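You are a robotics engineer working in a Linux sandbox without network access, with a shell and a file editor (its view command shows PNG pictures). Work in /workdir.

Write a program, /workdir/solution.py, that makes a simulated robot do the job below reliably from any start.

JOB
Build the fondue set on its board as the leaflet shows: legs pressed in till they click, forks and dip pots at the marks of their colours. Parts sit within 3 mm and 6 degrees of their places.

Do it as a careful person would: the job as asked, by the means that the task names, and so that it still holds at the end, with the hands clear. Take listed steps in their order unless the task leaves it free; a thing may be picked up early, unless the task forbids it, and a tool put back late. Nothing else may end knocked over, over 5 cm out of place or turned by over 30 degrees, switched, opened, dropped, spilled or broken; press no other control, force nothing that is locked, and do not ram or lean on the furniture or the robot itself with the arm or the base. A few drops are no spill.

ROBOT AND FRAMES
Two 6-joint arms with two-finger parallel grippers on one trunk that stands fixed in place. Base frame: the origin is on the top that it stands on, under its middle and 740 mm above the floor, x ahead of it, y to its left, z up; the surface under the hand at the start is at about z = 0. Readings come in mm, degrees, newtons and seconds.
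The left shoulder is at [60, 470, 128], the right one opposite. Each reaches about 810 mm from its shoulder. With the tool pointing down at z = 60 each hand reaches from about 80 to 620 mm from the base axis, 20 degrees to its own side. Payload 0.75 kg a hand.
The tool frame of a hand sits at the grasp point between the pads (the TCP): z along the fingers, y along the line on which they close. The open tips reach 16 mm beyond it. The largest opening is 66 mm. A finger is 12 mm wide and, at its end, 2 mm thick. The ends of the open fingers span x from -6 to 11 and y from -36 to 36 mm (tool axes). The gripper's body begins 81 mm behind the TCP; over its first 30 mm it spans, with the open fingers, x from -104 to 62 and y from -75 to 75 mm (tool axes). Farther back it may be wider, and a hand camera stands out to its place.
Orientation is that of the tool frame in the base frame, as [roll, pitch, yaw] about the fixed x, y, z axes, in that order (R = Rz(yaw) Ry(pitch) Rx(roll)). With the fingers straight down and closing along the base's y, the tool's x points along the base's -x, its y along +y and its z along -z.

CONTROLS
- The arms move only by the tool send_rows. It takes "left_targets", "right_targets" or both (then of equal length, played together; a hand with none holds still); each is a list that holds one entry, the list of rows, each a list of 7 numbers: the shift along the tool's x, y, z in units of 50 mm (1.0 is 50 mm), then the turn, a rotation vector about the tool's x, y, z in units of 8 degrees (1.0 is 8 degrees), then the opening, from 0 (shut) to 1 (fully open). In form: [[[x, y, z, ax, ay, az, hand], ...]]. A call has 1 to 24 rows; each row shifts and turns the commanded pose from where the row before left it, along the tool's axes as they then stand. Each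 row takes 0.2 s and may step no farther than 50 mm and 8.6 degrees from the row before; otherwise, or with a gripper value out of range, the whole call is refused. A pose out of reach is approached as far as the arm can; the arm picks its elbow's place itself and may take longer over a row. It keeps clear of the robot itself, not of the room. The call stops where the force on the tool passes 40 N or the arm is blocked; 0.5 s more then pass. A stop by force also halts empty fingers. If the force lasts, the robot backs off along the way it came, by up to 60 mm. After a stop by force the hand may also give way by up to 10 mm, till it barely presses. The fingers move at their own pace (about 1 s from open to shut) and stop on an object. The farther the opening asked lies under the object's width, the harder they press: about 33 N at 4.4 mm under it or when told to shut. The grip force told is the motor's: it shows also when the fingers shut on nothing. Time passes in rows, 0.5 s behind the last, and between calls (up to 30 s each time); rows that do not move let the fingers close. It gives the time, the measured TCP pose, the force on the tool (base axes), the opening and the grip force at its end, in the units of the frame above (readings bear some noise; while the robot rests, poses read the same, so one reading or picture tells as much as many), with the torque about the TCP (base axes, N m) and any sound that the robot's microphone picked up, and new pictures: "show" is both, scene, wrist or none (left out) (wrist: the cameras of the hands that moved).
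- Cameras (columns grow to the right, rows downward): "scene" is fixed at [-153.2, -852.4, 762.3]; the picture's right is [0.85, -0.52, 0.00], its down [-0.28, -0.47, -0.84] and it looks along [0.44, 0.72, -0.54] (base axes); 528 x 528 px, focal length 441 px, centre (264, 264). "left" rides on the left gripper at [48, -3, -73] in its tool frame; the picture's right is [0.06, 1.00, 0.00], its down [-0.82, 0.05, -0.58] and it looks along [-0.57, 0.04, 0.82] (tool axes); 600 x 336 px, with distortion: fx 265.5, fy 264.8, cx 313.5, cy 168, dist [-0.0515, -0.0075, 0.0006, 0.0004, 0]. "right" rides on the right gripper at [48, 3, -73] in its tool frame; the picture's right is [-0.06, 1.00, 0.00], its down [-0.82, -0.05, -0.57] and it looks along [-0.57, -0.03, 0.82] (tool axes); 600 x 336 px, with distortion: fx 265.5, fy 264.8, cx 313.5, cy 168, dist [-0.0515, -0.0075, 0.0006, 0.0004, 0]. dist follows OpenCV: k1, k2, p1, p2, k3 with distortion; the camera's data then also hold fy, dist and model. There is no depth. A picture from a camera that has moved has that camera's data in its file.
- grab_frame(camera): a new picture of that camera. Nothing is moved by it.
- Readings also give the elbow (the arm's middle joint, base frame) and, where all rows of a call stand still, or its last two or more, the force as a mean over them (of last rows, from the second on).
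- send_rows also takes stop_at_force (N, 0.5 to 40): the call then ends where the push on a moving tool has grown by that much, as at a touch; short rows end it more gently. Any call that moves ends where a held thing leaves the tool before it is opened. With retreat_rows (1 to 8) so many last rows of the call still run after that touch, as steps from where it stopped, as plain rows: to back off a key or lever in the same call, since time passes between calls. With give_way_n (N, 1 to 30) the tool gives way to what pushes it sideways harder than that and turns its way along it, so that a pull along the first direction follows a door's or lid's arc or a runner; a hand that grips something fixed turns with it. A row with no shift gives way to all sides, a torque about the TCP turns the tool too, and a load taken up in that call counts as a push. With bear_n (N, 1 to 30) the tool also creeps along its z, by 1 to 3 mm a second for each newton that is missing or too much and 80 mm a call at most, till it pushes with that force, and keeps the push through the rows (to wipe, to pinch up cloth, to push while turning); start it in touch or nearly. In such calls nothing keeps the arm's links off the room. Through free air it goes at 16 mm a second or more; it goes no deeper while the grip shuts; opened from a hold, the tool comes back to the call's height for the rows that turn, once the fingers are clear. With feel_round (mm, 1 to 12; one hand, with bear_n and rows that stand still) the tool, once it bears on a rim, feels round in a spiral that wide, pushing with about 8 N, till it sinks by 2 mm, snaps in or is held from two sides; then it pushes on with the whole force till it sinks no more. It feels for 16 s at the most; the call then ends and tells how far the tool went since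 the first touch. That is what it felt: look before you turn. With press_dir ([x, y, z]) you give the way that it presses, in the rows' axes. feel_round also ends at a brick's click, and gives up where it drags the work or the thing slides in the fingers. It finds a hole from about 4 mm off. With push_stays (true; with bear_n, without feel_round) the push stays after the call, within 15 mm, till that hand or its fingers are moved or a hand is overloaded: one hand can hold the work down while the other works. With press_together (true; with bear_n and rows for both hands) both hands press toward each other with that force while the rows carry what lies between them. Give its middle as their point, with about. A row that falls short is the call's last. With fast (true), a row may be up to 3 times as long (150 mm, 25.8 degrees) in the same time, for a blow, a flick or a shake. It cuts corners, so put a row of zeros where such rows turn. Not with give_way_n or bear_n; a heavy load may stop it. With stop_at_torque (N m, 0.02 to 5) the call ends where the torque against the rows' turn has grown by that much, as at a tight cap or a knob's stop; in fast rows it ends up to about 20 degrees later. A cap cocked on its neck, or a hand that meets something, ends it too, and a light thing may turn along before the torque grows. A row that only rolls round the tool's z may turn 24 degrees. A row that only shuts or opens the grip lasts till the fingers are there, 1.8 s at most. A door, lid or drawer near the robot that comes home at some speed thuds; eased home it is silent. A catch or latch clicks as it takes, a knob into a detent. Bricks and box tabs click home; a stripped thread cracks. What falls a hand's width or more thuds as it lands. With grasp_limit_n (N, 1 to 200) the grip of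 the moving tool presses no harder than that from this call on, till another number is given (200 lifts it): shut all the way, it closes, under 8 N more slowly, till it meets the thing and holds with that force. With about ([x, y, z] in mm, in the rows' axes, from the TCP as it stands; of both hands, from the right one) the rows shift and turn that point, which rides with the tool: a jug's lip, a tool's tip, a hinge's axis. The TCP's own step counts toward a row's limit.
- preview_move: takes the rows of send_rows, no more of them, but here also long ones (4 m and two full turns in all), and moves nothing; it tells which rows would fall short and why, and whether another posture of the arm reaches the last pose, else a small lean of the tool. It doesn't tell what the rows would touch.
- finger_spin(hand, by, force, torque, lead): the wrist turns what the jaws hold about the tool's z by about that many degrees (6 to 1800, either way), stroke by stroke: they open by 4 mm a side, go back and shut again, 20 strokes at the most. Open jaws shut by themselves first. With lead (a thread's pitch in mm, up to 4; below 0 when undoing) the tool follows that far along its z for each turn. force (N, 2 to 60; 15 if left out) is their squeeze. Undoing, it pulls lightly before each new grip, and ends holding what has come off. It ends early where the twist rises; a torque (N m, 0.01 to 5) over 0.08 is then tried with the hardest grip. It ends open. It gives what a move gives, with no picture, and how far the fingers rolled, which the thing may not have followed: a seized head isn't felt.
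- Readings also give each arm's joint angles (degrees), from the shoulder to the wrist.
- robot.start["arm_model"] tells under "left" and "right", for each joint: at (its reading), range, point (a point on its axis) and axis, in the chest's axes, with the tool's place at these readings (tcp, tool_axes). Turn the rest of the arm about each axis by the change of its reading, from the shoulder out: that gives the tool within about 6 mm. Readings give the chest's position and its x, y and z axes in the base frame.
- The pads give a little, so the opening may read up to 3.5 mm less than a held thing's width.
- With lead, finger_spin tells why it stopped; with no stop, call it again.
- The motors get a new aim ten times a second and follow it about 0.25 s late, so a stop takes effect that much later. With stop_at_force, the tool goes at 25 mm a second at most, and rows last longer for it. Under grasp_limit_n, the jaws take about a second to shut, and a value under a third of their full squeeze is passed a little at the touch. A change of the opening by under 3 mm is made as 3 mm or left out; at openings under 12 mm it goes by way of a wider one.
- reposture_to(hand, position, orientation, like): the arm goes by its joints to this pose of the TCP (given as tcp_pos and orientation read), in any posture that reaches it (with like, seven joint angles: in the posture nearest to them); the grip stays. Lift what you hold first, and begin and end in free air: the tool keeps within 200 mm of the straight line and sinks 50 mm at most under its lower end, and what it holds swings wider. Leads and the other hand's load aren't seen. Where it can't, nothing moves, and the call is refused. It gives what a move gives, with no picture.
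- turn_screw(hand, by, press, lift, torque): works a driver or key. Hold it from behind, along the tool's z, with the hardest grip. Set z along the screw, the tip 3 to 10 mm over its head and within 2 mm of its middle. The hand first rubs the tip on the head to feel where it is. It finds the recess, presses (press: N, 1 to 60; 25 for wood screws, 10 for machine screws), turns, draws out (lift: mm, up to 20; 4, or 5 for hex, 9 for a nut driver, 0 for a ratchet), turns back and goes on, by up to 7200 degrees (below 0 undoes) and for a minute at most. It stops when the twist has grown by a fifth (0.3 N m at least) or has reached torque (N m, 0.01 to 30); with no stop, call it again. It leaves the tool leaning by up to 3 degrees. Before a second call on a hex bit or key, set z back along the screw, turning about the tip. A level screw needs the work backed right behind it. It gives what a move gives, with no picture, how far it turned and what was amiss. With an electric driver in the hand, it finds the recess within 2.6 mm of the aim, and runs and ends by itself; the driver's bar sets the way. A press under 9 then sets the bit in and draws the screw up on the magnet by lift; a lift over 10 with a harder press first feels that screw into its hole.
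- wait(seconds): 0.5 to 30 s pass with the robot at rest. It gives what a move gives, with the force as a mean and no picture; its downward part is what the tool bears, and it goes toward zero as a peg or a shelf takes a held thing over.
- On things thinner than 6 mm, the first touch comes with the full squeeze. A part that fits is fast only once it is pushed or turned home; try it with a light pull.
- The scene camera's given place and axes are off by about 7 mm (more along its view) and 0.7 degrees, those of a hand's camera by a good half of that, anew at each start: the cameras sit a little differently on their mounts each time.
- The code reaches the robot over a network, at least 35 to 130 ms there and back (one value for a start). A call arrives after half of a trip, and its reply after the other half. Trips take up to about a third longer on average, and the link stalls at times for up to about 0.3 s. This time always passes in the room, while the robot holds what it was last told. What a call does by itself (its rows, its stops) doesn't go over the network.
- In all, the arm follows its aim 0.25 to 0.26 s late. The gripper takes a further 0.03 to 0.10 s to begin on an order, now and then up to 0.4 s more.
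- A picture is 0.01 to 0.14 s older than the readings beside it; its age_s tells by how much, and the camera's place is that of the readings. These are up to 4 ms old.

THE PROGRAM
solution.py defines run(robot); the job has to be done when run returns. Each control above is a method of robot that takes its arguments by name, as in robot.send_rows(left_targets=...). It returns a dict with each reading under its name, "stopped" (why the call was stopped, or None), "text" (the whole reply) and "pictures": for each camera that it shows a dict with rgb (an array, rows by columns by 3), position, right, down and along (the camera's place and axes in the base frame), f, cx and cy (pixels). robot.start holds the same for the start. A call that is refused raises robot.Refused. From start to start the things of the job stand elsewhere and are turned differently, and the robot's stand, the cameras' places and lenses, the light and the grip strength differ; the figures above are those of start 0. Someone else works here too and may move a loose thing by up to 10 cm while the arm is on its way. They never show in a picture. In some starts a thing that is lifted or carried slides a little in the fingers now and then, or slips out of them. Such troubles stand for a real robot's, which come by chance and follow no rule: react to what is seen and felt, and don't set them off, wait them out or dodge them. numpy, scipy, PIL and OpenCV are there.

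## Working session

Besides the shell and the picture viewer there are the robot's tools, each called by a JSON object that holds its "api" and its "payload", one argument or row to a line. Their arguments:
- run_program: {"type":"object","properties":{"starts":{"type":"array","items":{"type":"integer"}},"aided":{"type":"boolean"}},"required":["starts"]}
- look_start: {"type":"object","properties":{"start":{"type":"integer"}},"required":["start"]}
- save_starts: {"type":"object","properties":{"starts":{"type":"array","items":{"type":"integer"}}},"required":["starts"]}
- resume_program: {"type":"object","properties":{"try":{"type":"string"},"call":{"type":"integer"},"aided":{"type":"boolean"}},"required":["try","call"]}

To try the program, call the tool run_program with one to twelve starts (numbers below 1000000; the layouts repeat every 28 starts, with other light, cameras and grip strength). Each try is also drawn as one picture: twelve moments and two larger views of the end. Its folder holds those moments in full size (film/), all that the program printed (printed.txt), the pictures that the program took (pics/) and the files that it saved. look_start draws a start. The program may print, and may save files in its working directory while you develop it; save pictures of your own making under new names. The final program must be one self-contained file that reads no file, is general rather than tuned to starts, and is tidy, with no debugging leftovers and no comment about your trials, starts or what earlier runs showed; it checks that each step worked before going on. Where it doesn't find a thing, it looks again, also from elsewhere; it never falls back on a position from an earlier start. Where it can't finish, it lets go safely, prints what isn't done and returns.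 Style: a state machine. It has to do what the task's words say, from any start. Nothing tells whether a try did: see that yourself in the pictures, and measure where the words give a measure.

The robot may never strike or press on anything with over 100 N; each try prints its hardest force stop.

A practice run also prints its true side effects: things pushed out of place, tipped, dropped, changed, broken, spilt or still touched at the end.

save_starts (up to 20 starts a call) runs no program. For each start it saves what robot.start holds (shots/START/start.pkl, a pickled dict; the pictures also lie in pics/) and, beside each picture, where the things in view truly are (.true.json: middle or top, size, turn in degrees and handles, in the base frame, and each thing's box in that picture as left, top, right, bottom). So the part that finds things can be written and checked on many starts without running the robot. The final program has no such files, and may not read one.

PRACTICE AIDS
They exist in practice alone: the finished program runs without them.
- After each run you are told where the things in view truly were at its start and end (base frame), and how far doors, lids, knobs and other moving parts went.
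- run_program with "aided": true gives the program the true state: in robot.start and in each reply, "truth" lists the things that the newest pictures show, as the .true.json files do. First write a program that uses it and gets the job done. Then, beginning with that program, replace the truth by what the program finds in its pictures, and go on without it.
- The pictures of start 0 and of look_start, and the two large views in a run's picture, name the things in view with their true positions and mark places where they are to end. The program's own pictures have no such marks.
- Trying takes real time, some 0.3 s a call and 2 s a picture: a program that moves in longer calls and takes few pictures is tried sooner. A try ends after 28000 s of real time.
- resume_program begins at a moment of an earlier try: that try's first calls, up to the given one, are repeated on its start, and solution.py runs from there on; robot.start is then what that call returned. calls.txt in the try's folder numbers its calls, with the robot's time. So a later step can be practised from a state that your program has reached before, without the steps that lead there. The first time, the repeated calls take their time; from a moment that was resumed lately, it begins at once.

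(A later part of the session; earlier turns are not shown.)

```bash
cd /workdir && cat src/30_models.py src/40_arm.py
```

```text
# ---------------------------------------------------------------- solids

@dataclass(eq=False)
class Solid:
    """A box or, if `round`, a cylinder along its z, given by its middle and half sizes."""
    half: np.ndarray
    round: bool
    frame: np.ndarray

    def distance(self, points):
        """From points given as three rows of coordinates; zero inside."""
        x, y, z = abs(self.frame[:3, :3].T @ (np.reshape(points, (3, -1)) - self.frame[:3, 3:]))
        x, y = (np.sqrt(x * x + y * y), 0) if self.round else (x, y)
        return np.sqrt(sum(np.maximum(value - half, 0) ** 2 for value, half in zip((x, y, z), self.half)))

    def surface(self, step=12):
        counts = np.ceil(2 * self.half / step).astype(int) + 1
        if self.round:
            points = np.vstack([circles(z, self.half[0], count=3 * counts[0] + 3)
                                for z in np.linspace(-1, 1, counts[2]) * self.half[2]])
            return apply(self.frame, points)
        grid = np.array(list(product(*[np.linspace(-1, 1, count) for count in counts])))
        return apply(self.frame, grid[abs(grid).max(1) == 1] * self.half)

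    @property
    def extent(self):
        return abs(self.frame[:3, :3]) @ self.half

    @property
    def top(self):
        return self.frame[2, 3] + self.extent[2]


def box(x0, x1, y0, y1, z0, z1):
    low, high = np.array([x0, y0, z0], float), np.array([x1, y1, z1], float)
    return Solid((high - low) / 2, False, pose((high + low) / 2))


def post(radius, z0, z1, x=0.0, y=0.0):
    return Solid(np.array([radius, radius, (z1 - z0) / 2]), True, pose((x, y, (z0 + z1) / 2)))


def clearance(clouds, solids):
    """The least distance, up to 30 mm, from each cloud of points to the solids or the table."""
    clouds = np.ascontiguousarray(clouds.transpose(2, 0, 1))
    low, high = clouds.min(2).T, clouds.max(2).T
    least = np.minimum(low[:, 2], 30)
    for solid in solids:
        middle, extent = solid.frame[:3, 3], solid.extent
        near = np.maximum(middle - extent - high, low - middle - extent).max(1) < least
        if near.any():
            least[near] = np.minimum(least[near], solid.distance(clouds[:, near]).reshape(near.sum(), -1).min(1))
    return least


# ---------------------------------------------------------------- the gripper, in the tool's frame

FULL_GAP = 66.0
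PAD_X = 2.0
GRIPPER_BODY = np.vstack([solid.surface(step) for solid, step in (
    (box(-25, 25, -75, 75, -106, -79), 14), (box(-105, -39, -28, 28, -140, -96), 16),
    (box(36, 62, -12, 12, -92, -66), 14), (box(-32, 26, -34, 34, -235, -125), 30))])


def finger_points(gap):
    """Points on the two fingers, from sections given as z, least x, greatest x and thickness."""
    sections = np.array([(18, -5, 9, 2.5), (-38, -15, 21, 21), (-45, -17, 26, 29), (-81, -24, 26, 42)])
    depths = np.r_[np.linspace(18, -38, 8), -45, -57, -69]
    least, most, thick = (np.interp(-depths, -sections[:, 0], sections[:, k]) for k in (1, 2, 3))
    return [np.array([(x, side * (gap / 2 + y), z) for z, a, b, c in zip(depths, least, most, thick)
                      for x in (a, (a + b) / 2, b) for y in (0, c)]) for side in (-1, 1)]


def finger_edges(gap):
    lines = [((-3.9, 1.2, 15), (-13.5, 1.2, -38), -EY), ((8.6, 0.9, 14), (18, 15.7, -25), EY + EZ),
             ((6.5, 0.3, 16.6), (-1.7, 1.1, 18.8), EZ - EY)]
    return [border((start + gap / 2 * EY) * (1, side, 1), (end + gap / 2 * EY) * (1, side, 1), out * (1, side, 1), "dark")
            for start, end, out in lines for side in (-1, 1)]


# ---------------------------------------------------------------- the fixtures

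BOARD_TOP, RECESS_FLOOR, BRIDGE_TOP = 22.0, 11.0, 130.0
FORK_MARKS = {"purple": (50, 135), "white": (0, 135), "blue": (-50, 135),
              "green": (50, 175), "yellow": (0, 175), "red": (-50, 175)}
DIP_MARKS = {"blue": (68, -155), "yellow": (0, -155), "green": (-68, -155)}
SOCKETS = polar(rad([0, 240, 120]), 66)[:, :2]

BOARD = [box(-105, 105, -186, 200, 0, BOARD_TOP), box(-90, 90, 115, 195, 118, BRIDGE_TOP),
         post(5, BOARD_TOP, 118, 78, 155), post(5, BOARD_TOP, 118, -78, 155)]
BOARD_EDGES = [
    rim(31, 22.2, "dark"), border((105, -180, 22), (105, 190, 22), EX), border((-105, -180, 22), (-105, 190, 22), -EX),
    *(edge for at in SOCKETS for edge in carried([rim(4.15, 22.5, "dark"), rim(8.9, 22.7)], upright(*at))),
    *(edge for colour, at in DIP_MARKS.items()
      for edge in carried([rim(31, 22.5, colour), rim(25.3, 22.5, colour, hollow=True)], upright(*at)))]
BRIDGE_EDGES = [
    *(border((x, 118, 130.3), (x, 192, 130.3), np.sign(x) * EX) for x in (-90, 90)),
    *(border((-85, y, 130.3), (85, y, 130.3), np.sign(y - 155) * EY) for y in (115, 195)),
    *(edge for colour, at in FORK_MARKS.items()
      for edge in carried([rim(14.9, 130.9, colour), rim(4.75, 130.9, "dark")], upright(*at)))]
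BRIDGE_SIGNS = [Sign(circles(131, 10, count=6) + (*FORK_MARKS[colour], 0), colour)
                for colour in ("purple", "green", "blue", "red", "yellow", "white")]
DIP_MARK_SIGNS = [Sign(circles(22.5, 28, count=14) + (*at, 0), colour) for colour, at in DIP_MARKS.items()]

RACK = [box(-100, 100, -62, 65, 0, 20), box(-90, 90, -20, 60, 116, 128),
        box(-90, -76, -16, 56, 20, 116), box(76, 90, -16, 56, 20, 116)]
RACK_FORKS = {"purple": (0, 40), "green": (50, 0), "red": (0, 0), "blue": (-50, 40), "yellow": (50, 40),
              "white": (-50, 0)}
RACK_LEGS = [(60, -44), (0, -44), (-60, -44)]
RACK_SIGNS = [Sign(np.linspace((*at, 135), (*at, 182), 5), colour) for colour, at in RACK_FORKS.items()]

RING_STAND = [box(-81, 81, 22, 34, 0, 18), box(-81, 81, -34, -22, 0, 18), box(-11, 11, -22, 22, 0, 12)]

LEAFLET = [box(0, 190, -215, 215, 0, 5), *carried([box(0, 40, -215, 215, 0, 320)], pose(axes=turn(rad(14) * EY)))]
LEAFLET_SIGNS = [Sign(np.linspace((2, -200, 6), (2, 200, 6), 12), "cream"),
                 Sign(np.linspace((-12, -200, 0), (-12, 200, 0), 12), "cream", False),
                 Sign(np.array([(x, y, 0) for x in (0, 10) for y in (-225, 225)]), "cream", False)]

# In the robot's base frame: the arms' feet, the scene camera's stand and the limits of the working space.
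ROBOT = [*(post(radius, 0, top, 60, y) for y in (-470, 470) for radius, top in ((108, 15), (76, 85), (60, 160))),
         post(60, 0, 120, -22), post(35, 0, 500, -22), box(-200, -30, -400, 400, 0, 600),
         box(-200, 900, 800, 900, 0, 900), box(850, 900, -900, 900, 0, 900)]


# ---------------------------------------------------------------- the parts

@dataclass(eq=False)
class Kind:
    """What a part looks like and how it is handled. Its frame stands upright under its middle."""
    edges: list
    solids: list
    signs: list
    pinch: tuple        # radius and height of the point between the pads
    depth: float        # how far that point lies beyond the TCP
    width: float        # what the fingers close on
    opening: float      # the gap with which they come and go
    leans: tuple        # degrees, the best first
    sink: float         # how deep it enters its seat
    turns: int = 24     # its symmetry
    marks: list = field(default_factory=list)   # signs that tell which way it is turned
    shows_from: float = 8   # the height at which its edges begin
    hangs: float = 0    # how deep it hangs in a hole of the bridge, if it can't stand by itself


HANDLE = pose((0, 0, 32.5), turn(rad(82) * EY))

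BURNER = Kind([rim(20.2, 35, "dark"), rim(29.7, 34.8)], [post(30, 0, 35)],
              [Sign(circles(35, 25), "cream"), Sign(circles(33, 6, 13, count=6), "black"),
               Sign(circles(35, 38), "cream", False), Sign(circles(35, 40), "black", False)],
              (0, 24), 8, 60, 66, (5, 15, 25, -5), 11)
SNUFFER = Kind([rim(26.7, 9.3, "brass", 1), rim(26.6, 7.6, "brass", -1), rim(7.1, 23.6, "dark", 1),
                flanks(7, 14, 7.2, 22, "dark")], [post(27, 0, 10), post(8, 10, 24)],
               [Sign(circles(9, 20), "brass"), Sign(circles(22, 2, count=3), "black"),
                Sign(circles(9, 34), "brass", False)],
               (0, 19), 9.5, 14.4, 34, (5, 15, 25, -5), 8)
LEG = Kind([flanks(6.3, 21, 6.3, 72, "dark"), rim(7.6, 11, "dark", -1), rim(7.8, 81, "dark", 1),
            rim(2.9, 81, "bright", -1)],
           [post(8, 11, 81), post(3.5, 0, 87)], [Sign(np.linspace(18 * EZ, 76 * EZ, 8), "black")],
           (0, 62), 6, 12.6, 32, (10, 20, 0, 30, 36), 11, shows_from=11, hangs=11)
RING = Kind([rim(76.8, 6, "dark", 1), rim(76.8, 0.3, "dark", -1), rim(45.4, 6, "dark", -1, True),
             rim(45.2, 1, "dark", 1, True),
             *(edge for at in SOCKETS for edge in carried([rim(3.4, 6)], upright(*at)))], [post(77, 0, 6)],
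            [Sign(circles(6, 54, 70), "black"), Sign(circles(6, 87, count=14), "black", False),
             Sign(circles(6, 12, 30, count=6), "black", False)],
            (61, 3), 10, 31.5, 44, (0, 10, 20), 6, 3)
POT = Kind([rim(59.9, 62.2, "red", hollow=True), rim(64.6, 62.8, "red", 1), flanks(62, 20, 64.3, 57, "red"),
            rim(62.4, 16, "red", -1), *carried([flanks(8.1, 80, 9.6, 116, "red")], HANDLE)],
           [post(65, 0, 63), *carried([post(11, 62, 124)], HANDLE)],
           [Sign(circles(62, 62.3, count=16), "red"), Sign(circles(62, 25, 50), "cream"),
            Sign(circles(62, 90), "red", False)],
           (61.5, 45), 2, 5, 28, (0, 10, 20), 8, 1,
           [Sign(apply(HANDLE, np.linspace(85 * EZ, 118 * EZ, 6)), "red")])
LID = Kind([rim(65.2, 11.2, "red", 1), rim(64.5, 7.2, "red", -1), rim(11.7, 39.5, "red", 1)],
           [post(65, 0, 14), post(35, 14, 22), post(13, 22, 40)],
           [Sign(circles(14, 30, 56), "red"), Sign(circles(10, 76, count=14), "red", False)],
           (0, 35), 8, 24, 46, (5, 15, 25, 35), 8)


def dip_kind(colour):
    return Kind([rim(22.4, 37.6, colour, hollow=True), rim(25.9, 38.2, colour, 1), flanks(22.9, 8, 25.5, 33, colour),
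                 rim(23, 1.8, colour, -1)], [post(26, 0, 38)],
                [Sign(circles(37, 24.3, count=14), colour), Sign(circles(37, 7, 16, count=6), "cream"),
                 Sign(circles(37, 45), colour, False)],
                (0, 28), 5, 51, 66, (5, 15, 25, -5), 11)


def fork_kind(colour):
    return Kind([flanks(6.95, 106, 6.9, 135, colour), flanks(6.9, 135, 6.25, 155, colour), rim(5, 159.7, colour, 1),
                 rim(6.2, 102, colour, -1)], [post(7, 102, 160), post(2, 0, 102)],
                [Sign(np.linspace(108 * EZ, 156 * EZ, 8), colour)],
                (0, 128), 6, 13.8, 28, (5, 13, -3, 20), 102, shows_from=102, hangs=102)


@dataclass(eq=False)
class Part:
    name: str
    kind: Kind
    seat: np.ndarray
    stored: np.ndarray = None   # its place in the rack
    frame: np.ndarray = None
    placed: bool = False
    tries: int = 0

    @property
    def solids(self):
        return [] if self.frame is None else carried(self.kind.solids, self.frame)


def parts_in_order():
    return [Part("burner", BURNER, upright(0, 0, RECESS_FLOOR)),
            Part("snuffer", SNUFFER, upright(0, 0, RECESS_FLOOR + 27.5)),
            *(Part(f"leg {k + 1}", LEG, upright(*SOCKETS[k], BOARD_TOP - 11), upright(*RACK_LEGS[k], 9))
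              for k in range(3)),
            Part("trivet ring", RING, upright(0, 0, 92)),
            Part("pot", POT, upright(0, 0, 90)),
            Part("lid", LID, upright(0, 0, 145)),
            *(Part(f"{colour} dip pot", dip_kind(colour), upright(*at, RECESS_FLOOR))
              for colour, at in DIP_MARKS.items()),
            *(Part(f"{colour} fork", fork_kind(colour), upright(*at, BRIDGE_TOP - 102),
                   upright(*RACK_FORKS[colour], 26))
              for colour, at in FORK_MARKS.items())]


# ---------------------------------------------------------------- one arm

JOINT_NOISE = rad([0.04, 0.04, 0.04, 0.08, 0.08, 0.08])
JOINT_DRIFT = rad([0.12, 0.12, 0.12, 0.3, 0.3, 0.3])
LEAST_STEP = rad(0.15)


class Halted(Exception):
    """A move didn't run to its end."""


class Arm:
    """Moves by joint angles, making up for friction, and knows where its tool truly is."""

    def __init__(self, robot, side):
        self.robot, self.side = robot, side
        self.shoulder = pose(np.add(robot.start["chest position"], (60, 470 if side == "left" else -470, 0)))
        self.base = shifted(self.shoulder, -300 * EX)
        self.offsets, self.drift = np.zeros((2, 6))
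        self.doubt = np.diag(JOINT_DRIFT ** 2)
        self.read(robot.start)
        self.aim, self.wanted, self.looked_from = np.tile(self.q, (3, 1))
        self.way, self.extra_lag, self.lesson = np.ones(6, int), np.zeros((2, 6)), 0
        self.opening, self.gains = FULL_GAP, np.ones(3)
        self.told_mount = inverse(forward(self.q)[0]) @ self.told_eye(robot.start["pictures"][side])
        self.mount, self.told_changes = self.told_mount, []

    def told_eye(self, picture):
        axes = Rotation.from_matrix(np.column_stack([picture[key] for key in ("right", "down", "along")]))
        return inverse(self.shoulder) @ pose(picture["position"], axes.as_matrix())

    def read(self, reply):
        self.reply = reply
        q = rad(np.delete(self.reading("joint angles"), 2)) * ((-1, 1, 1, -1, 1, -1) if self.side == "left" else 1)
        tool, jacobian = forward(q)
        miss = self.reading("tcp_pos") - (self.shoulder @ tool)[:3, 3]
        self.q = q + np.linalg.lstsq(jacobian[:3], miss, rcond=0.05)[0]
        self.gap = float(self.reading("finger_gap"))

    def reading(self, name):
        return np.array(self.reply[f"{self.side}_{name}"], float)

    def tool_at(self, q):
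        return self.base @ forward(q + self.offsets + self.drift)[0]

    @property
    def tool(self):
        return self.tool_at(self.q)

    @property
    def solids(self):
        """A box round the arm as it stands."""
        plane = self.base @ upright(0, 0, 0, self.q[0])
        reach, _, height = apply(inverse(plane), self.tool[:3, 3])
        return carried([box(-150, reach + 105, -85, 85, height - 25, 400)], plane)

    def joints_for(self, tool):
        return backward(inverse(self.base) @ tool) - self.offsets - self.drift

    def jacobian(self, point=(0, 0, 0)):
        """In the board's axes, for a point that rides with the tool."""
        jacobian = np.kron(np.eye(2), self.base[:3, :3]) @ forward(self.q + self.offsets + self.drift)[1]
        jacobian[:3] += np.cross(jacobian[3:].T, self.tool[:3, :3] @ point).T
        return jacobian

    def lag(self, q):
        """How far the aim has to lie beyond q for each joint to get there in its present way."""
        reach = UPPER_ARM[0] * np.cos(q[1]) + UPPER_ARM[2] * np.sin(q[1]) + FOREARM * np.sin(q[1] + q[2])
        usual = rad([[-0.08, -0.005 * max(reach, 150), -0.8, -0.12, -0.15, -0.12], [0.08, -0.1, -0.3, 0.12, 0.15, 0.12]])
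        return (usual + self.extra_lag)[self.way, np.arange(6)]

    def send(self, rows, **options):
        """Plays rows of shift (mm), turn (radians) and the present opening."""
        for first in range(0, len(rows), 24):
            scaled = [[*(row[:3] / 50).tolist(), *(deg(row[3:]) / 8).tolist(), self.opening / FULL_GAP]
                      for row in rows[first:first + 24]]
            self.read(self.robot.send_rows(**{f"{self.side}_targets": [scaled]}, **options))
            trace("send", self, rows=len(scaled), options=options)  #D
            if self.reply["stopped"] and not options:
                reason = self.reply["stopped"]
                self.retake_aim()
                raise Halted(reason)

    def retake_aim(self):
        """Puts the commanded pose where the arm is, so that it is known again."""
        position, orientation = self.reading("tcp_pos"), self.reading("orientation")
        self.read(self.robot.reposture_to(hand=self.side, position=position.tolist(), orientation=orientation.tolist(),
                                          like=self.reading("joint angles").tolist()))
        axes = Rotation.from_euler("xyz", orientation, degrees=True).as_matrix()
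        self.aim, self.lesson = backward(inverse(self.shoulder) @ pose(position, axes)), 0
        trace("retake", self)  #D

    def follow(self, path, free=True):
        """Runs through joint angles, one row each. What is missed in free air is made up next time."""
        missed = np.clip(self.wanted - self.q, -0.03, 0.03)
        self.extra_lag = np.clip(self.extra_lag + self.lesson * missed, -0.05, 0.05)
        at, run, rows = self.q.copy(), np.zeros(6), []
        for goal, ahead in zip(path, [*path[1:], path[-1]]):
            moving = abs(ahead - at) > LEAST_STEP
            way = np.where(moving, ahead > at, self.way)
            run = run * (way == self.way) + moving * abs(ahead - at)
            self.way, at = way, np.where(moving, ahead, at)
            aim = goal + self.lag(goal)
            rows += rows_between(self.aim, aim)
            self.aim = aim
        self.wanted = path[-1]
        self.lesson = free * (run > rad(0.8)) * np.where(self.way == [[0], [1]], 0.5, 0.25)
        self.send(rows + [np.zeros(6)] * 2)
        trace("follow", self, at=self.wanted, moved=run > 0, free=free)  #D

    def sweep(self, corners):
        """Runs smoothly through joint angles that may lie far apart."""
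        dense = np.vstack([np.linspace(a, b, 12, endpoint=False) for a, b in zip([self.q, *corners], corners)]
                          + [corners[-1]])
        tools = [forward(q)[0] for q in dense]
        steps = [twist_between(a, b) for a, b in zip(tools, tools[1:])]
        rows = np.cumsum([0] + [max(norm(step[:3]) / 32, deg(norm(step[3:])) / 6, deg(abs(change).max()) / 7, 1e-6)
                                for step, change in zip(steps, np.diff(dense, axis=0))])
        count = int(rows[-1]) + 4
        pace = np.minimum(np.minimum(np.arange(1, count + 1), np.arange(count, 0, -1)), 4)
        marks = np.cumsum(pace) / pace.sum() * rows[-1]
        self.follow(np.column_stack([np.interp(marks, rows, angles) for angles in dense.T]))

    def line(self, start, goal, step):
        twist = twist_between(start, goal)
        count = int(max(norm(twist[:3]) / step, deg(norm(twist[3:])) / 3)) + 1
        return [self.joints_for(nudged(start, share * twist)) for share in np.linspace(0, 1, count + 1)]

    def straight(self, goal, step=8.0, free=True):
        """Moves the tool along a line, `step` mm a row."""
        self.follow(self.line(self.tool, goal, step), free)

    def run_up(self, goal, back):
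        """Comes to a pose from some way back. The joints stick on short moves, but repeat such a run well."""
        start = shifted(goal, back)
        self.follow(self.line(self.tool, start, 8) + self.line(start, goal, 6))
        self.lesson = 0.6

    def press(self, direction, force, **options):
        """Presses with a force in newtons, and relaxes. Gives the reply's text."""
        self.send([np.zeros(6)] * 8, bear_n=force, press_dir=(direction @ self.tool[:3, :3]).tolist(), **options)
        text = self.reply["text"]
        self.retake_aim()
        return text

    def grip(self, opening):
        if opening != self.opening:
            self.opening = float(opening)
            self.send([np.zeros(6)] * 3)

    def look(self):
        """Takes a picture. The camera's pose that comes with it is the finest reading of the joints."""
        picture = self.robot.grab_frame(camera=self.side)["pictures"][self.side]
        eye = self.told_eye(picture)
        self.told_changes.append(twist_between(self.told_mount, inverse(forward(self.q)[0]) @ eye))
        self.q = backward(eye @ inverse(nudged(self.told_mount, np.median(self.told_changes, 0))))
        view = View(picture, self.tool @ self.mount, self.gains)
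        self.gains = view.gains
        view.hidden = view.cover([apply(self.tool, finger) for finger in finger_points(self.gap)], 2)
        trace("look", self, view=view, pic=picture)  #D
        return view

    def correct(self, view, solids):
        """Takes up what the board, if it is in view, tells about the joints' present errors."""
        kept = np.exp(-norm(self.q - self.looked_from) / 0.7)
        self.drift, self.looked_from = kept * self.drift, self.q.copy()
        self.doubt = kept ** 2 * self.doubt + np.diag((1 - kept ** 2) * JOINT_DRIFT ** 2 + JOINT_NOISE ** 2)
        view.eye, jacobian, tool = self.tool @ self.mount, self.jacobian(), self.tool
        prior = jacobian @ self.doubt @ jacobian.T + spread(0.1, 0.1, 0.1, 0.02, 0.02, 0.02)
        fit = fit_outline(board_sights(view, solids), pose(), prior, tool[:3, 3], (6, 4, 2.5, 2))
        trace("correct", self, view=view, fit=fit, tool=tool)  #D
        if fit.matched > 15 and fit.share > 0.45:
            gain = self.doubt @ jacobian.T @ np.linalg.inv(prior)
            self.drift += gain @ twist_between(tool, inverse(fit.frame) @ tool)
            self.doubt -= gain @ (prior - fit.covariance) @ gain.T
            view.eye = self.tool @ self.mount


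def rows_between(start, end):
    """Rows that take the commanded pose from one set of joint angles to the next."""
    before, after = forward(start)[0], forward(end)[0]
    step = twist_between(pose(), inverse(before) @ after)
    if norm(step[:3]) < 48 and norm(step[3:]) < rad(8.4):
        return [step]
    return rows_between(start, (start + end) / 2) + rows_between((start + end) / 2, end)


def board_sights(view, solids):
    """The board's and the bridge's edges, each with a mask of what may stand before them."""
    solids = [solid for solid in solids if solid is not BOARD[0]]
    above = [solid for solid in solids if solid.top > BRIDGE_TOP + 1]
    return [(view, view.cover([solid.surface(20) for solid in some]), edges)
            for some, edges in ((solids, BOARD_EDGES), (above, BRIDGE_EDGES))]


# ---------------------------------------------------------------- calibration

class Calibration:
    """Finds an arm's place, its joints' offsets and its camera's seat from pictures of the board."""

    def __init__(self, arm):
        self.arm, self.shots, self.sightings = arm, [], []
        view = arm.look()
        tool = arm.tool
        fit = fit_outline([(view, 0 * view.hidden, finger_edges(arm.gap))], tool, spread(5, 5, 5, 0.3, 0.3, 0.3),
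                          view.eye[:3, 3], (32, 24, 16, 10, 6, 3, 2))
        self.mount_doubt = np.full(3, 4.0)
        if fit.share > 0.5:
            arm.mount, self.mount_doubt = inverse(fit.frame) @ view.eye, np.full(3, 1.0)
        trace("fingers", arm, view=view, fit=fit)  #D
        self.first_base, self.first_mount, self.unknowns = arm.base, arm.mount, np.zeros(17)

    def model(self, unknowns):
        return (nudged(self.first_base, unknowns[:6]), np.r_[0, unknowns[6:11]],
                nudged(self.first_mount, unknowns[11:]))

    def eye(self, unknowns, q):
        base, offsets, mount = self.model(unknowns)
        return base @ forward(q + offsets)[0] @ mount

    def add(self):
        """Takes a picture and uses it if it shows the board. Tells whether it did."""
        view = self.arm.look()
        self.shots.append((self.arm.q, view))
        places = places_around((0, 0), 56 if self.sightings else (120, 320), 4, rad(np.arange(-12, 13, 3)))
        guesses = [pose()] * bool(self.sightings)
        for signs in (BRIDGE_SIGNS, DIP_MARK_SIGNS):
            guesses += [frame for score, frame in best_places(signs, [(view, view.hidden)], places) if score > 0.3]
        found = self.sight(self.arm.q, view, guesses, (16, 12, 9, 6, 4, 2.5, 2))
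        if found:
            self.solve()
        return found

    def sight(self, q, view, guesses, windows):
        eye, fits = view.eye, []
        for guess in guesses:
            view.eye = inverse(guess) @ eye
            fit = fit_outline(board_sights(view, BOARD), pose(), spread(15, 15, 15, 4, 4, 4), view.eye[:3, 3], windows)
            fits.append((fit, inverse(fit.frame) @ view.eye))
        fit, view.eye = max(fits, key=lambda entry: entry[0].matched, default=(None, eye))
        trace("sight", self.arm, view=view, fit=fit)  #D
        if fit is None or fit.matched < 100 or fit.share < 0.6:
            return False
        self.sightings.append((q, view.eye, fit.covariance))
        return True

    def solve(self):
        whitening = []
        for q, eye, covariance in self.sightings:
            slopes = np.column_stack([twist_between(self.eye(self.unknowns, q), self.eye(self.unknowns, q + change))
                                      for change in np.diag(JOINT_NOISE)])
            whitening.append(np.linalg.inv(np.linalg.cholesky(2 * covariance + slopes @ slopes.T)))
        doubts = np.r_[1e3, 1e3, 2, rad([0.4, 0.4, 8, 0.3, 0.3, 4, 4, 4]), self.mount_doubt, rad([0.4, 0.4, 0.4])]

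        def misses(unknowns):
            return np.concatenate([unknowns / doubts] + [weights @ twist_between(self.eye(unknowns, q), eye)
                                                         for weights, (q, eye, _) in zip(whitening, self.sightings)])
        self.unknowns = least_squares(misses, self.unknowns, x_scale=np.minimum(doubts, 10), loss="soft_l1", f_scale=2).x
        self.arm.base, self.arm.offsets, self.arm.mount = self.model(self.unknowns)
        trace("calib", self.arm, x=self.unknowns, res=misses(self.unknowns))  #D

    def finish(self):
        """Measures all pictures anew from the model so far, and gives them with their final poses."""
        self.sightings = []
        for q, view in self.shots:
            view.eye = self.eye(self.unknowns, q)
            self.sight(q, view, [pose()], (6, 4, 2.5, 2))
        self.solve()
        for q, view in self.shots:
            view.eye = self.eye(self.unknowns, q)
        return [view for _, view in self.shots]
```

```bash
cd /workdir && cat src/50_plan.py src/60_scene.py
```

```text
# ---------------------------------------------------------------- planning

HEADINGS = rad(np.arange(0, 360, 15))
STANDOFF, HOVER = 55.0, 14.0
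WANTED_ROOM = np.array([6.0, 14.0, 30.0, 12.0])     # round the tips, the fingers, the body and links, the load


def room_around(arm, angles, gap, solids, load=None):
    """For each set of joint angles, the room that the tips, the fingers, the body and the load have."""
    tools = np.array([arm.tool_at(q) for q in angles])
    fingers = np.vstack(finger_points(gap))
    groups = [fingers[fingers[:, 2] > 5], fingers[fingers[:, 2] <= 5], GRIPPER_BODY] + [load] * (load is not None)
    groups = [points @ tools[:, :3, :3].transpose(0, 2, 1) + tools[:, None, :3, 3] for points in groups]
    elbows = apply(arm.base, [turn(q[0] * EZ) @ turn(q[1] * EY) @ UPPER_ARM for q in angles])
    wrists = tools[:, :3, 3] - HAND * tools[:, :3, 2]
    links = [np.linspace(elbows, wrists, 12, axis=1), np.linspace(elbows, (elbows + arm.base[:3, 3]) / 2, 6, axis=1)]
    groups[2] = np.concatenate([groups[2], *(link - 32 * EZ for link in links)], 1)
    return np.column_stack([clearance(points, solids) for points in groups])


def reaches(q):
    return within_limits(q) and q[2] > rad(26)


def pose_costs(arm, tools, gap, solids):
    """How awkward and how tight each tool pose is; infinite where it can't be taken."""
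    angles = np.array([arm.joints_for(tool) for tool in tools])
    costs, good = np.full(len(tools), np.inf), np.array([reaches(q) for q in angles])
    if good.any():
        room = room_around(arm, angles[good], gap, solids) / WANTED_ROOM[:3]
        q = deg(angles[good])
        awkward = (np.maximum(45 - q[:, 2], 0) / 25) ** 2 + (q[:, 3] / 70) ** 2 + (q[:, 5] / 170) ** 4
        costs[good] = np.where(room.min(1) > 0.2, awkward + 6 * (np.maximum(1 - room, 0) ** 2).sum(1), np.inf)
    return costs


def grasp_pose(kind, angle, hand, lean):
    """The tool's pose in a part's frame: at an angle round the part, facing either way along its rim."""
    axes = tool_axes(angle + hand * np.pi / 2, rad(lean))
    return pose(polar(angle, kind.pinch[0]) + kind.pinch[1] * EZ - axes @ (PAD_X, 0, kind.depth), axes)


def grasp_styles(kind):
    return list(product((1, -1) if kind.pinch[0] else (1,), kind.leans))


def backed_off(tool, distance=STANDOFF):
    return tool @ pose(-distance * EZ)


def handling_costs(arm, kind, grips, frames, solids):
    """The cost of coming to, holding and raising a part, for pairs of its frames and tool poses in them."""
    tools = [frame @ grip for frame, grip in zip(frames, grips)]
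    costs = pose_costs(arm, tools, kind.opening, solids)
    for change in (backed_off, lambda tool: shifted(tool, (kind.sink + HOVER) * EZ)):
        good = np.flatnonzero(np.isfinite(costs))
        if len(good):
            costs[good] += 0.4 * pose_costs(arm, [change(tools[k]) for k in good], kind.opening, solids)
    return costs


def grasp_costs(arm, kind, frame, solids):
    """Costs by style and angle for a part at this frame. A handle keeps the fingers away."""
    grips = [grasp_pose(kind, angle, *style) for style in grasp_styles(kind) for angle in HEADINGS]
    return handling_costs(arm, kind, grips, [frame] * len(grips), solids).reshape(-1, len(HEADINGS))


def style_costs(kind):
    costs = np.array([[0.4 * kind.leans.index(lean)] * len(HEADINGS) for _, lean in grasp_styles(kind)])
    if kind is POT:
        costs[:, abs(wrap(HEADINGS)) < rad(35)] = np.inf
    return costs


def best_transfer(kind, picks, places, turns):
    """The least cost, style, angle and turn (in steps of HEADINGS) to take a part and set it down."""
    table = np.array([style_costs(kind) + picks + np.roll(places, -steps, 1) for steps in turns])
    which, style, angle = np.unravel_index(table.argmin(), table.shape)
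    return table.min(), style, angle, turns[which]


@dataclass
class Transfer:
    arm: Arm
    grasp: np.ndarray       # the tool's pose in the part's frame
    goal: np.ndarray
    final: bool


def resting_places(part, solids):
    """Where one arm can leave a part for the other: in the bridge's holes if it can't stand by itself."""
    if part.kind.hangs:
        return [upright(*at, BRIDGE_TOP - part.kind.hangs) for at in FORK_MARKS.values()
                if all(solid.distance((*at, BRIDGE_TOP + 20)) > 10 for solid in solids)]
    spots = [(x, y, 0) for x in range(-240, 200, 40) for y in range(-440, 441, 40)]
    spots += [(x, y, BOARD_TOP) for x in (-34, 34) for y in (-125, -155) if part.kind in (POT, LID)]
    spots += [(x, 155, BRIDGE_TOP) for x in (-50, 0, 50) if part.kind in (BURNER, SNUFFER)]
    return [upright(*spot) for spot in spots if stands_free(part.kind.solids[:1], upright(*spot), solids)]


def stands_free(shape, frame, solids):
    points = apply(frame, np.vstack([solid.surface() for solid in shape]))
    others = [solid for solid in solids if solid.top > frame[2, 3] + 1]
    return all(solid.distance(np.vstack([points, frame[:3, 3]]).T).min() > 16 for solid in others)


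def plan_transfer(arms, part, solids):
    """The next move of a part: to its seat, or else to a place from which the other arm gets it there."""
    kind, count = part.kind, len(HEADINGS)
    seat_turns = range(0, count, count // kind.turns)
    picks = {arm: grasp_costs(arm, kind, part.frame, solids) for arm in arms}
    seats = {arm: grasp_costs(arm, kind, part.seat, solids) for arm in arms}
    options = [(best_transfer(kind, picks[arm], seats[arm], seat_turns), arm, part.seat, True) for arm in arms]
    if min(option[0][0] for option in options) > 10:
        for giver, taker in (arms, arms[::-1]):
            if np.isinf(picks[giver].min() + seats[taker].min()):
                continue
            rests = sorted(resting_places(part, solids),
                           key=lambda rest: max(norm(rest[:2, 3] - arm.base[:2, 3]) for arm in arms))
            for rest in rests[:10]:
                given, taken = (grasp_costs(arm, kind, rest, solids) for arm in (giver, taker))
                for steps in range(count if kind.turns < count else 1):
                    first = best_transfer(kind, picks[giver], given, [steps] if kind.turns < count else range(count))
                    second = best_transfer(kind, np.roll(taken, -steps, 1), seats[taker], seat_turns)
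                    if np.isfinite(first[0] + second[0]) and (
                            kind is not POT or stands_free(kind.solids, rest @ upright(0, 0, 0, HEADINGS[steps]), solids)):
                        options.append(((first[0] + second[0] + 6, *first[1:]), giver, rest, False))
    (cost, style, angle, steps), arm, goal, final = min(options, key=lambda option: option[0][0])
    trace("plan", arm, part=part.name, cost=cost, style=grasp_styles(kind)[style], angle=15 * angle, steps=steps, goal=goal[:3, 3], final=final)  #D
    if np.isinf(cost):
        return None
    grasp = grasp_pose(kind, HEADINGS[angle], *grasp_styles(kind)[style])
    return Transfer(arm, grasp, goal @ upright(0, 0, 0, HEADINGS[steps]), final)


def plan_path(arm, goal, gap, solids, load=None):
    """Corners of a path in joint angles with room on all sides; less is asked near its ends."""
    ends = np.array([arm.q, goal])
    end_room = room_around(arm, ends, gap, solids, load)
    end_places = np.array([arm.tool_at(q)[:3, 3] for q in ends])

    def raised(q, rise, pull, lean):
        tool = arm.tool_at(q)
        outward = polar(q[0] + yaw_of(arm.base))
        moved = nudged(tool, np.r_[rise * EZ - pull * outward, rad(lean) * np.cross(outward, EZ)])
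        angles = arm.joints_for(moved)
        angles[5] = q[5] + wrap(angles[5] - q[5])
        return np.clip(angles, JOINT_LOW + rad([0, 0, 5, 0, 0, 0]), JOINT_HIGH)

    def shortfall(corners):
        dense = np.vstack([np.linspace(a, b, int(np.abs((b - a) * (500, 500, 400, 250, 250, 120)).max() / 14) + 2)
                           for a, b in zip([ends[0], *corners], corners)])
        away = norm(np.array([arm.tool_at(q)[:3, 3] for q in dense])[:, None] - end_places, axis=-1)
        wanted = np.minimum((np.minimum(end_room, 14) - 2 + 0.15 * away[:, :, None]).min(1), 24)
        room = room_around(arm, dense, gap, solids, load)
        return (wanted - room).max(), (room - np.minimum(end_room.min(0) - 2, 3)).min()

    random = np.random.default_rng(0)
    lifts = [(), *([(rise, pull, 0)] * 2 for rise, pull in ((30, 0), (70, 0), (120, 0), (120, 70), (180, 40), (180, 120))),
             *random.uniform((0, -30, -8), (240, 200, 25), (60, 2, 3))]
    best = None
    for lift in lifts:
        corners = [raised(q, *how) for q, how in zip(ends, lift)]
        if len(lift):
            corners = [raised(ends[0], min(lift[0][0], 25), 0, 0), *corners, raised(goal, min(lift[1][0], 25), 0, 0)]
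        short, spare = shortfall([*corners, goal])
        if spare > 0 and (best is None or short < best[0]):
            best = (short, [*corners, goal])
            if short <= 0:
                break
    trace("path", arm, short=best and best[0], lift=lift)  #D


def viewpoints(arm, target, distance, solids, leans=(0, 15, 30)):
    """Joint angles from which the camera has the target between its fingers' tips, the best first."""
    sight = arm.mount[:3, 3] + distance * np.array([-np.sin(rad(21)), 0, np.cos(rad(21))])
    styles = list(product(HEADINGS, leans))
    tools = [pose(target - axes @ sight, axes) for axes in (tool_axes(heading, rad(lean)) for heading, lean in styles)]
    costs = pose_costs(arm, tools, FULL_GAP + 30, solids) + [abs(lean) / 30 for _, lean in styles]
    return [arm.joints_for(tools[k]) for k in np.argsort(costs) if costs[k] < 5]


def most_varied(candidates, count):
    """The first candidate, and those that differ most from all chosen before."""
    chosen = candidates[:1]
    while len(chosen) < min(count, len(candidates)):
        chosen.append(max(candidates, key=lambda q: min(norm((q - other) * (2, 1, 1, 2, 2, 1)) for other in chosen)))
    return chosen


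def overlook(arm, bearing, radius, heading=0, height=300, lean=0):
    """Joint angles high above the table. Bearing and heading count in degrees towards the other arm."""
    inward = -1 if arm.side == "left" else 1
    place = polar(rad(inward * bearing), radius) + (height - arm.shoulder[2, 3]) * EZ
    return backward(pose(place, tool_axes(rad(inward * (bearing + heading)), rad(lean)))) - arm.offsets


# ---------------------------------------------------------------- what stands where

STANDING = spread(6, 6, 0.7, 0.7, 0.7, 5)
NEARBY = spread(6, 6, 1.2, 0.4, 0.4, 3)
SET_DOWN = spread(3, 3, 3, 3, 3, 2)
TABLE_PLACES = places_around((0, 0), (372, 900), 6)


class Scene:
    """The fixtures and the parts, as far as they have been seen."""

    def __init__(self):
        self.parts = parts_in_order()
        self.fixtures, self.surroundings = list(BOARD), []
        self.leaflet = self.rack = None

    def solids(self, without=None):
        return self.fixtures + [solid for part in self.parts if part is not without for solid in part.solids]

    def obstacles(self, without=None):
        return self.solids(without) + self.surroundings

    def mask(self, view, frame, kind, without):
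        """Hides what may stand between the camera and a part at this frame."""
        middle, eye = apply(frame, kind.pinch[1] * EZ), view.eye[:3, 3]
        rays = np.linspace(middle, eye, 30)[1:].T
        reach = kind.solids[0].half[0] + 25
        before = [solid for solid in self.solids(without) if solid is not BOARD[0] and solid.distance(rays).min() < reach
                  and solid.top > apply(frame, kind.shows_from * EZ)[2] + 2
                  and solid.distance(eye) < norm(middle - eye)]
        return view.cover([solid.surface(20) for solid in before], 2)

    def fit(self, part, views, guess, prior=STANDING, pivot=None, windows=(12, 9, 6, 4, 2.5, 2)):
        sights = [(view, self.mask(view, guess, part.kind, part), part.kind.edges) for view in views]
        fit = fit_outline(sights, guess, prior, pivot, windows, BOARD_TOP if over_board(guess) else -np.inf)
        trace("fit", None, part=part.name, views=views, masks=[s[1] for s in sights], guess=guess, fit=fit)  #D
        return fit

    def sights(self, views):
        return [(view, view.cover([BOARD[1].surface(40)], 0)) for view in views]

    def search(self, part, views, places, z=0.0):
        """The frame of the part if the views show it upright at one of the places."""
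        kind, sights = part.kind, self.sights(views)
        for solid in self.obstacles(part):
            if solid.top > z + 1 and solid.frame[2, 3] - solid.extent[2] < z + 30:
                places = places[solid.distance(np.c_[places[:, :2], 0 * places[:, 2] + solid.frame[2, 3]].T) > 10]
        found = []
        for score, frame in best_places(kind.signs, sights, places, z, count=3):
            near = sorted((view for view, mask in sights if shows(view, mask, frame[:3, 3] + 20 * EZ)),
                          key=lambda view: norm(view.eye[:3, 3] - frame[:3, 3]))[:3]
            if score > 0.5 and near:
                fit = self.turned_fit(part, near, self.fit(part, near, frame).frame)
                trace("cand", None, part=part.name, score=score, fit=fit)  #D
                if fit.matched > 25 and fit.share > 0.45:
                    found.append((score * fit.share, level(fit.frame, z)))
        return max(found, key=lambda entry: entry[0])[1] if found else None

    def turned_fit(self, part, views, frame):
        """Fits a part whose middle is known, after finding which way it is turned."""
        if part.kind is POT:
            places = places_around(frame[:2, 3], 0, 1, rad(np.arange(0, 360, 3)))
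            frame = best_places(POT.marks, [(view, view.hidden) for view in views], places, frame[2, 3])[0][1]
        elif part.kind is RING:
            frames = [upright(*frame[:3, 3], yaw) for yaw in rad(np.arange(-60, 60, 2))]
            frame = max(frames, key=lambda frame: sum(hole_contrast(view, frame) for view in views))
        else:
            frame = upright(*frame[:3, 3])
        return self.fit(part, views, frame, windows=(5, 4, 2.5, 2))

    def find_fixtures(self, views):
        """Adds the leaflet and the rack with its legs and forks, once the views show them."""
        sights = self.sights(views)
        if self.leaflet is None:
            places = places_around((250, 50), (130, 250), 10, rad(np.arange(-36, 37, 3)))
            score, frame = best_places(LEAFLET_SIGNS, sights, places)[0]
            trace("leaflet", None, score=score, frame=frame)  #D
            if score > 0.7:
                self.leaflet = frame
                self.fixtures += carried(LEAFLET, frame)
        if self.rack is None:
            places = places_around((0, 560), (240, 320), 8, rad(np.arange(-72, 73, 6)))
            score, frame = best_places(RACK_SIGNS, sights, places)[0]
            stock = [part for part in self.parts if part.kind.hangs]
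            edges = [edge for part in stock if part.kind is not LEG for edge in carried(part.kind.edges, part.stored)]
            near = [(view, mask, edges) for view, mask in sights if shows(view, mask, frame[:3, 3] + 150 * EZ)]
            if score > 0.55 and near:
                fit = fit_outline(near, frame, spread(6, 6, 1, 0.3, 0.3, 4))
                trace("rack", None, score=score, fit=fit)  #D
                if fit.share > 0.35:
                    self.rack = level(fit.frame, 0)
                    self.fixtures += carried(RACK, self.rack)
                    for part in stock:
                        part.frame = self.rack @ part.stored

    def find_all(self, views):
        """Looks for whatever is still missing. Tells whether all has been found."""
        self.find_fixtures(views)
        for part in sorted(self.parts, key=lambda part: part.kind is BURNER):
            if part.frame is None and not part.kind.hangs:
                part.frame = self.search(part, views, TABLE_PLACES, 18.0 * (part.kind is RING))
                if part.kind is RING and part.frame is not None:
                    self.fixtures += carried(RING_STAND, upright(*part.frame[:2, 3], 0, yaw_of(part.frame)))
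        return self.leaflet is not None and all(part.frame is not None for part in self.parts)


def over_board(frame):
    return BOARD[0].distance((*frame[:2, 3], 1))[0] == 0


def shows(view, mask, point):
    return view.depth(point) > 40 and sample(mask, view.project(point[None, None]), 1)[0, 0] == 0


def hole_contrast(view, frame):
    """How much the ring's three holes, as expected at this frame, differ from the band round them."""
    holes = np.c_[SOCKETS, np.full(3, 6.0)][:, None]
    inner, outer = (view.project(apply(frame, holes + circles(0, radius, count=8))) for radius in (1.8, 6.5))
    contrast = norm(sample(view.rgb, inner) - np.median(sample(view.rgb, outer), 1)[:, None], axis=-1).mean(1)
    return np.minimum(contrast, 30) @ (sample(view.hidden, outer, 1).max(1) == 0)
```

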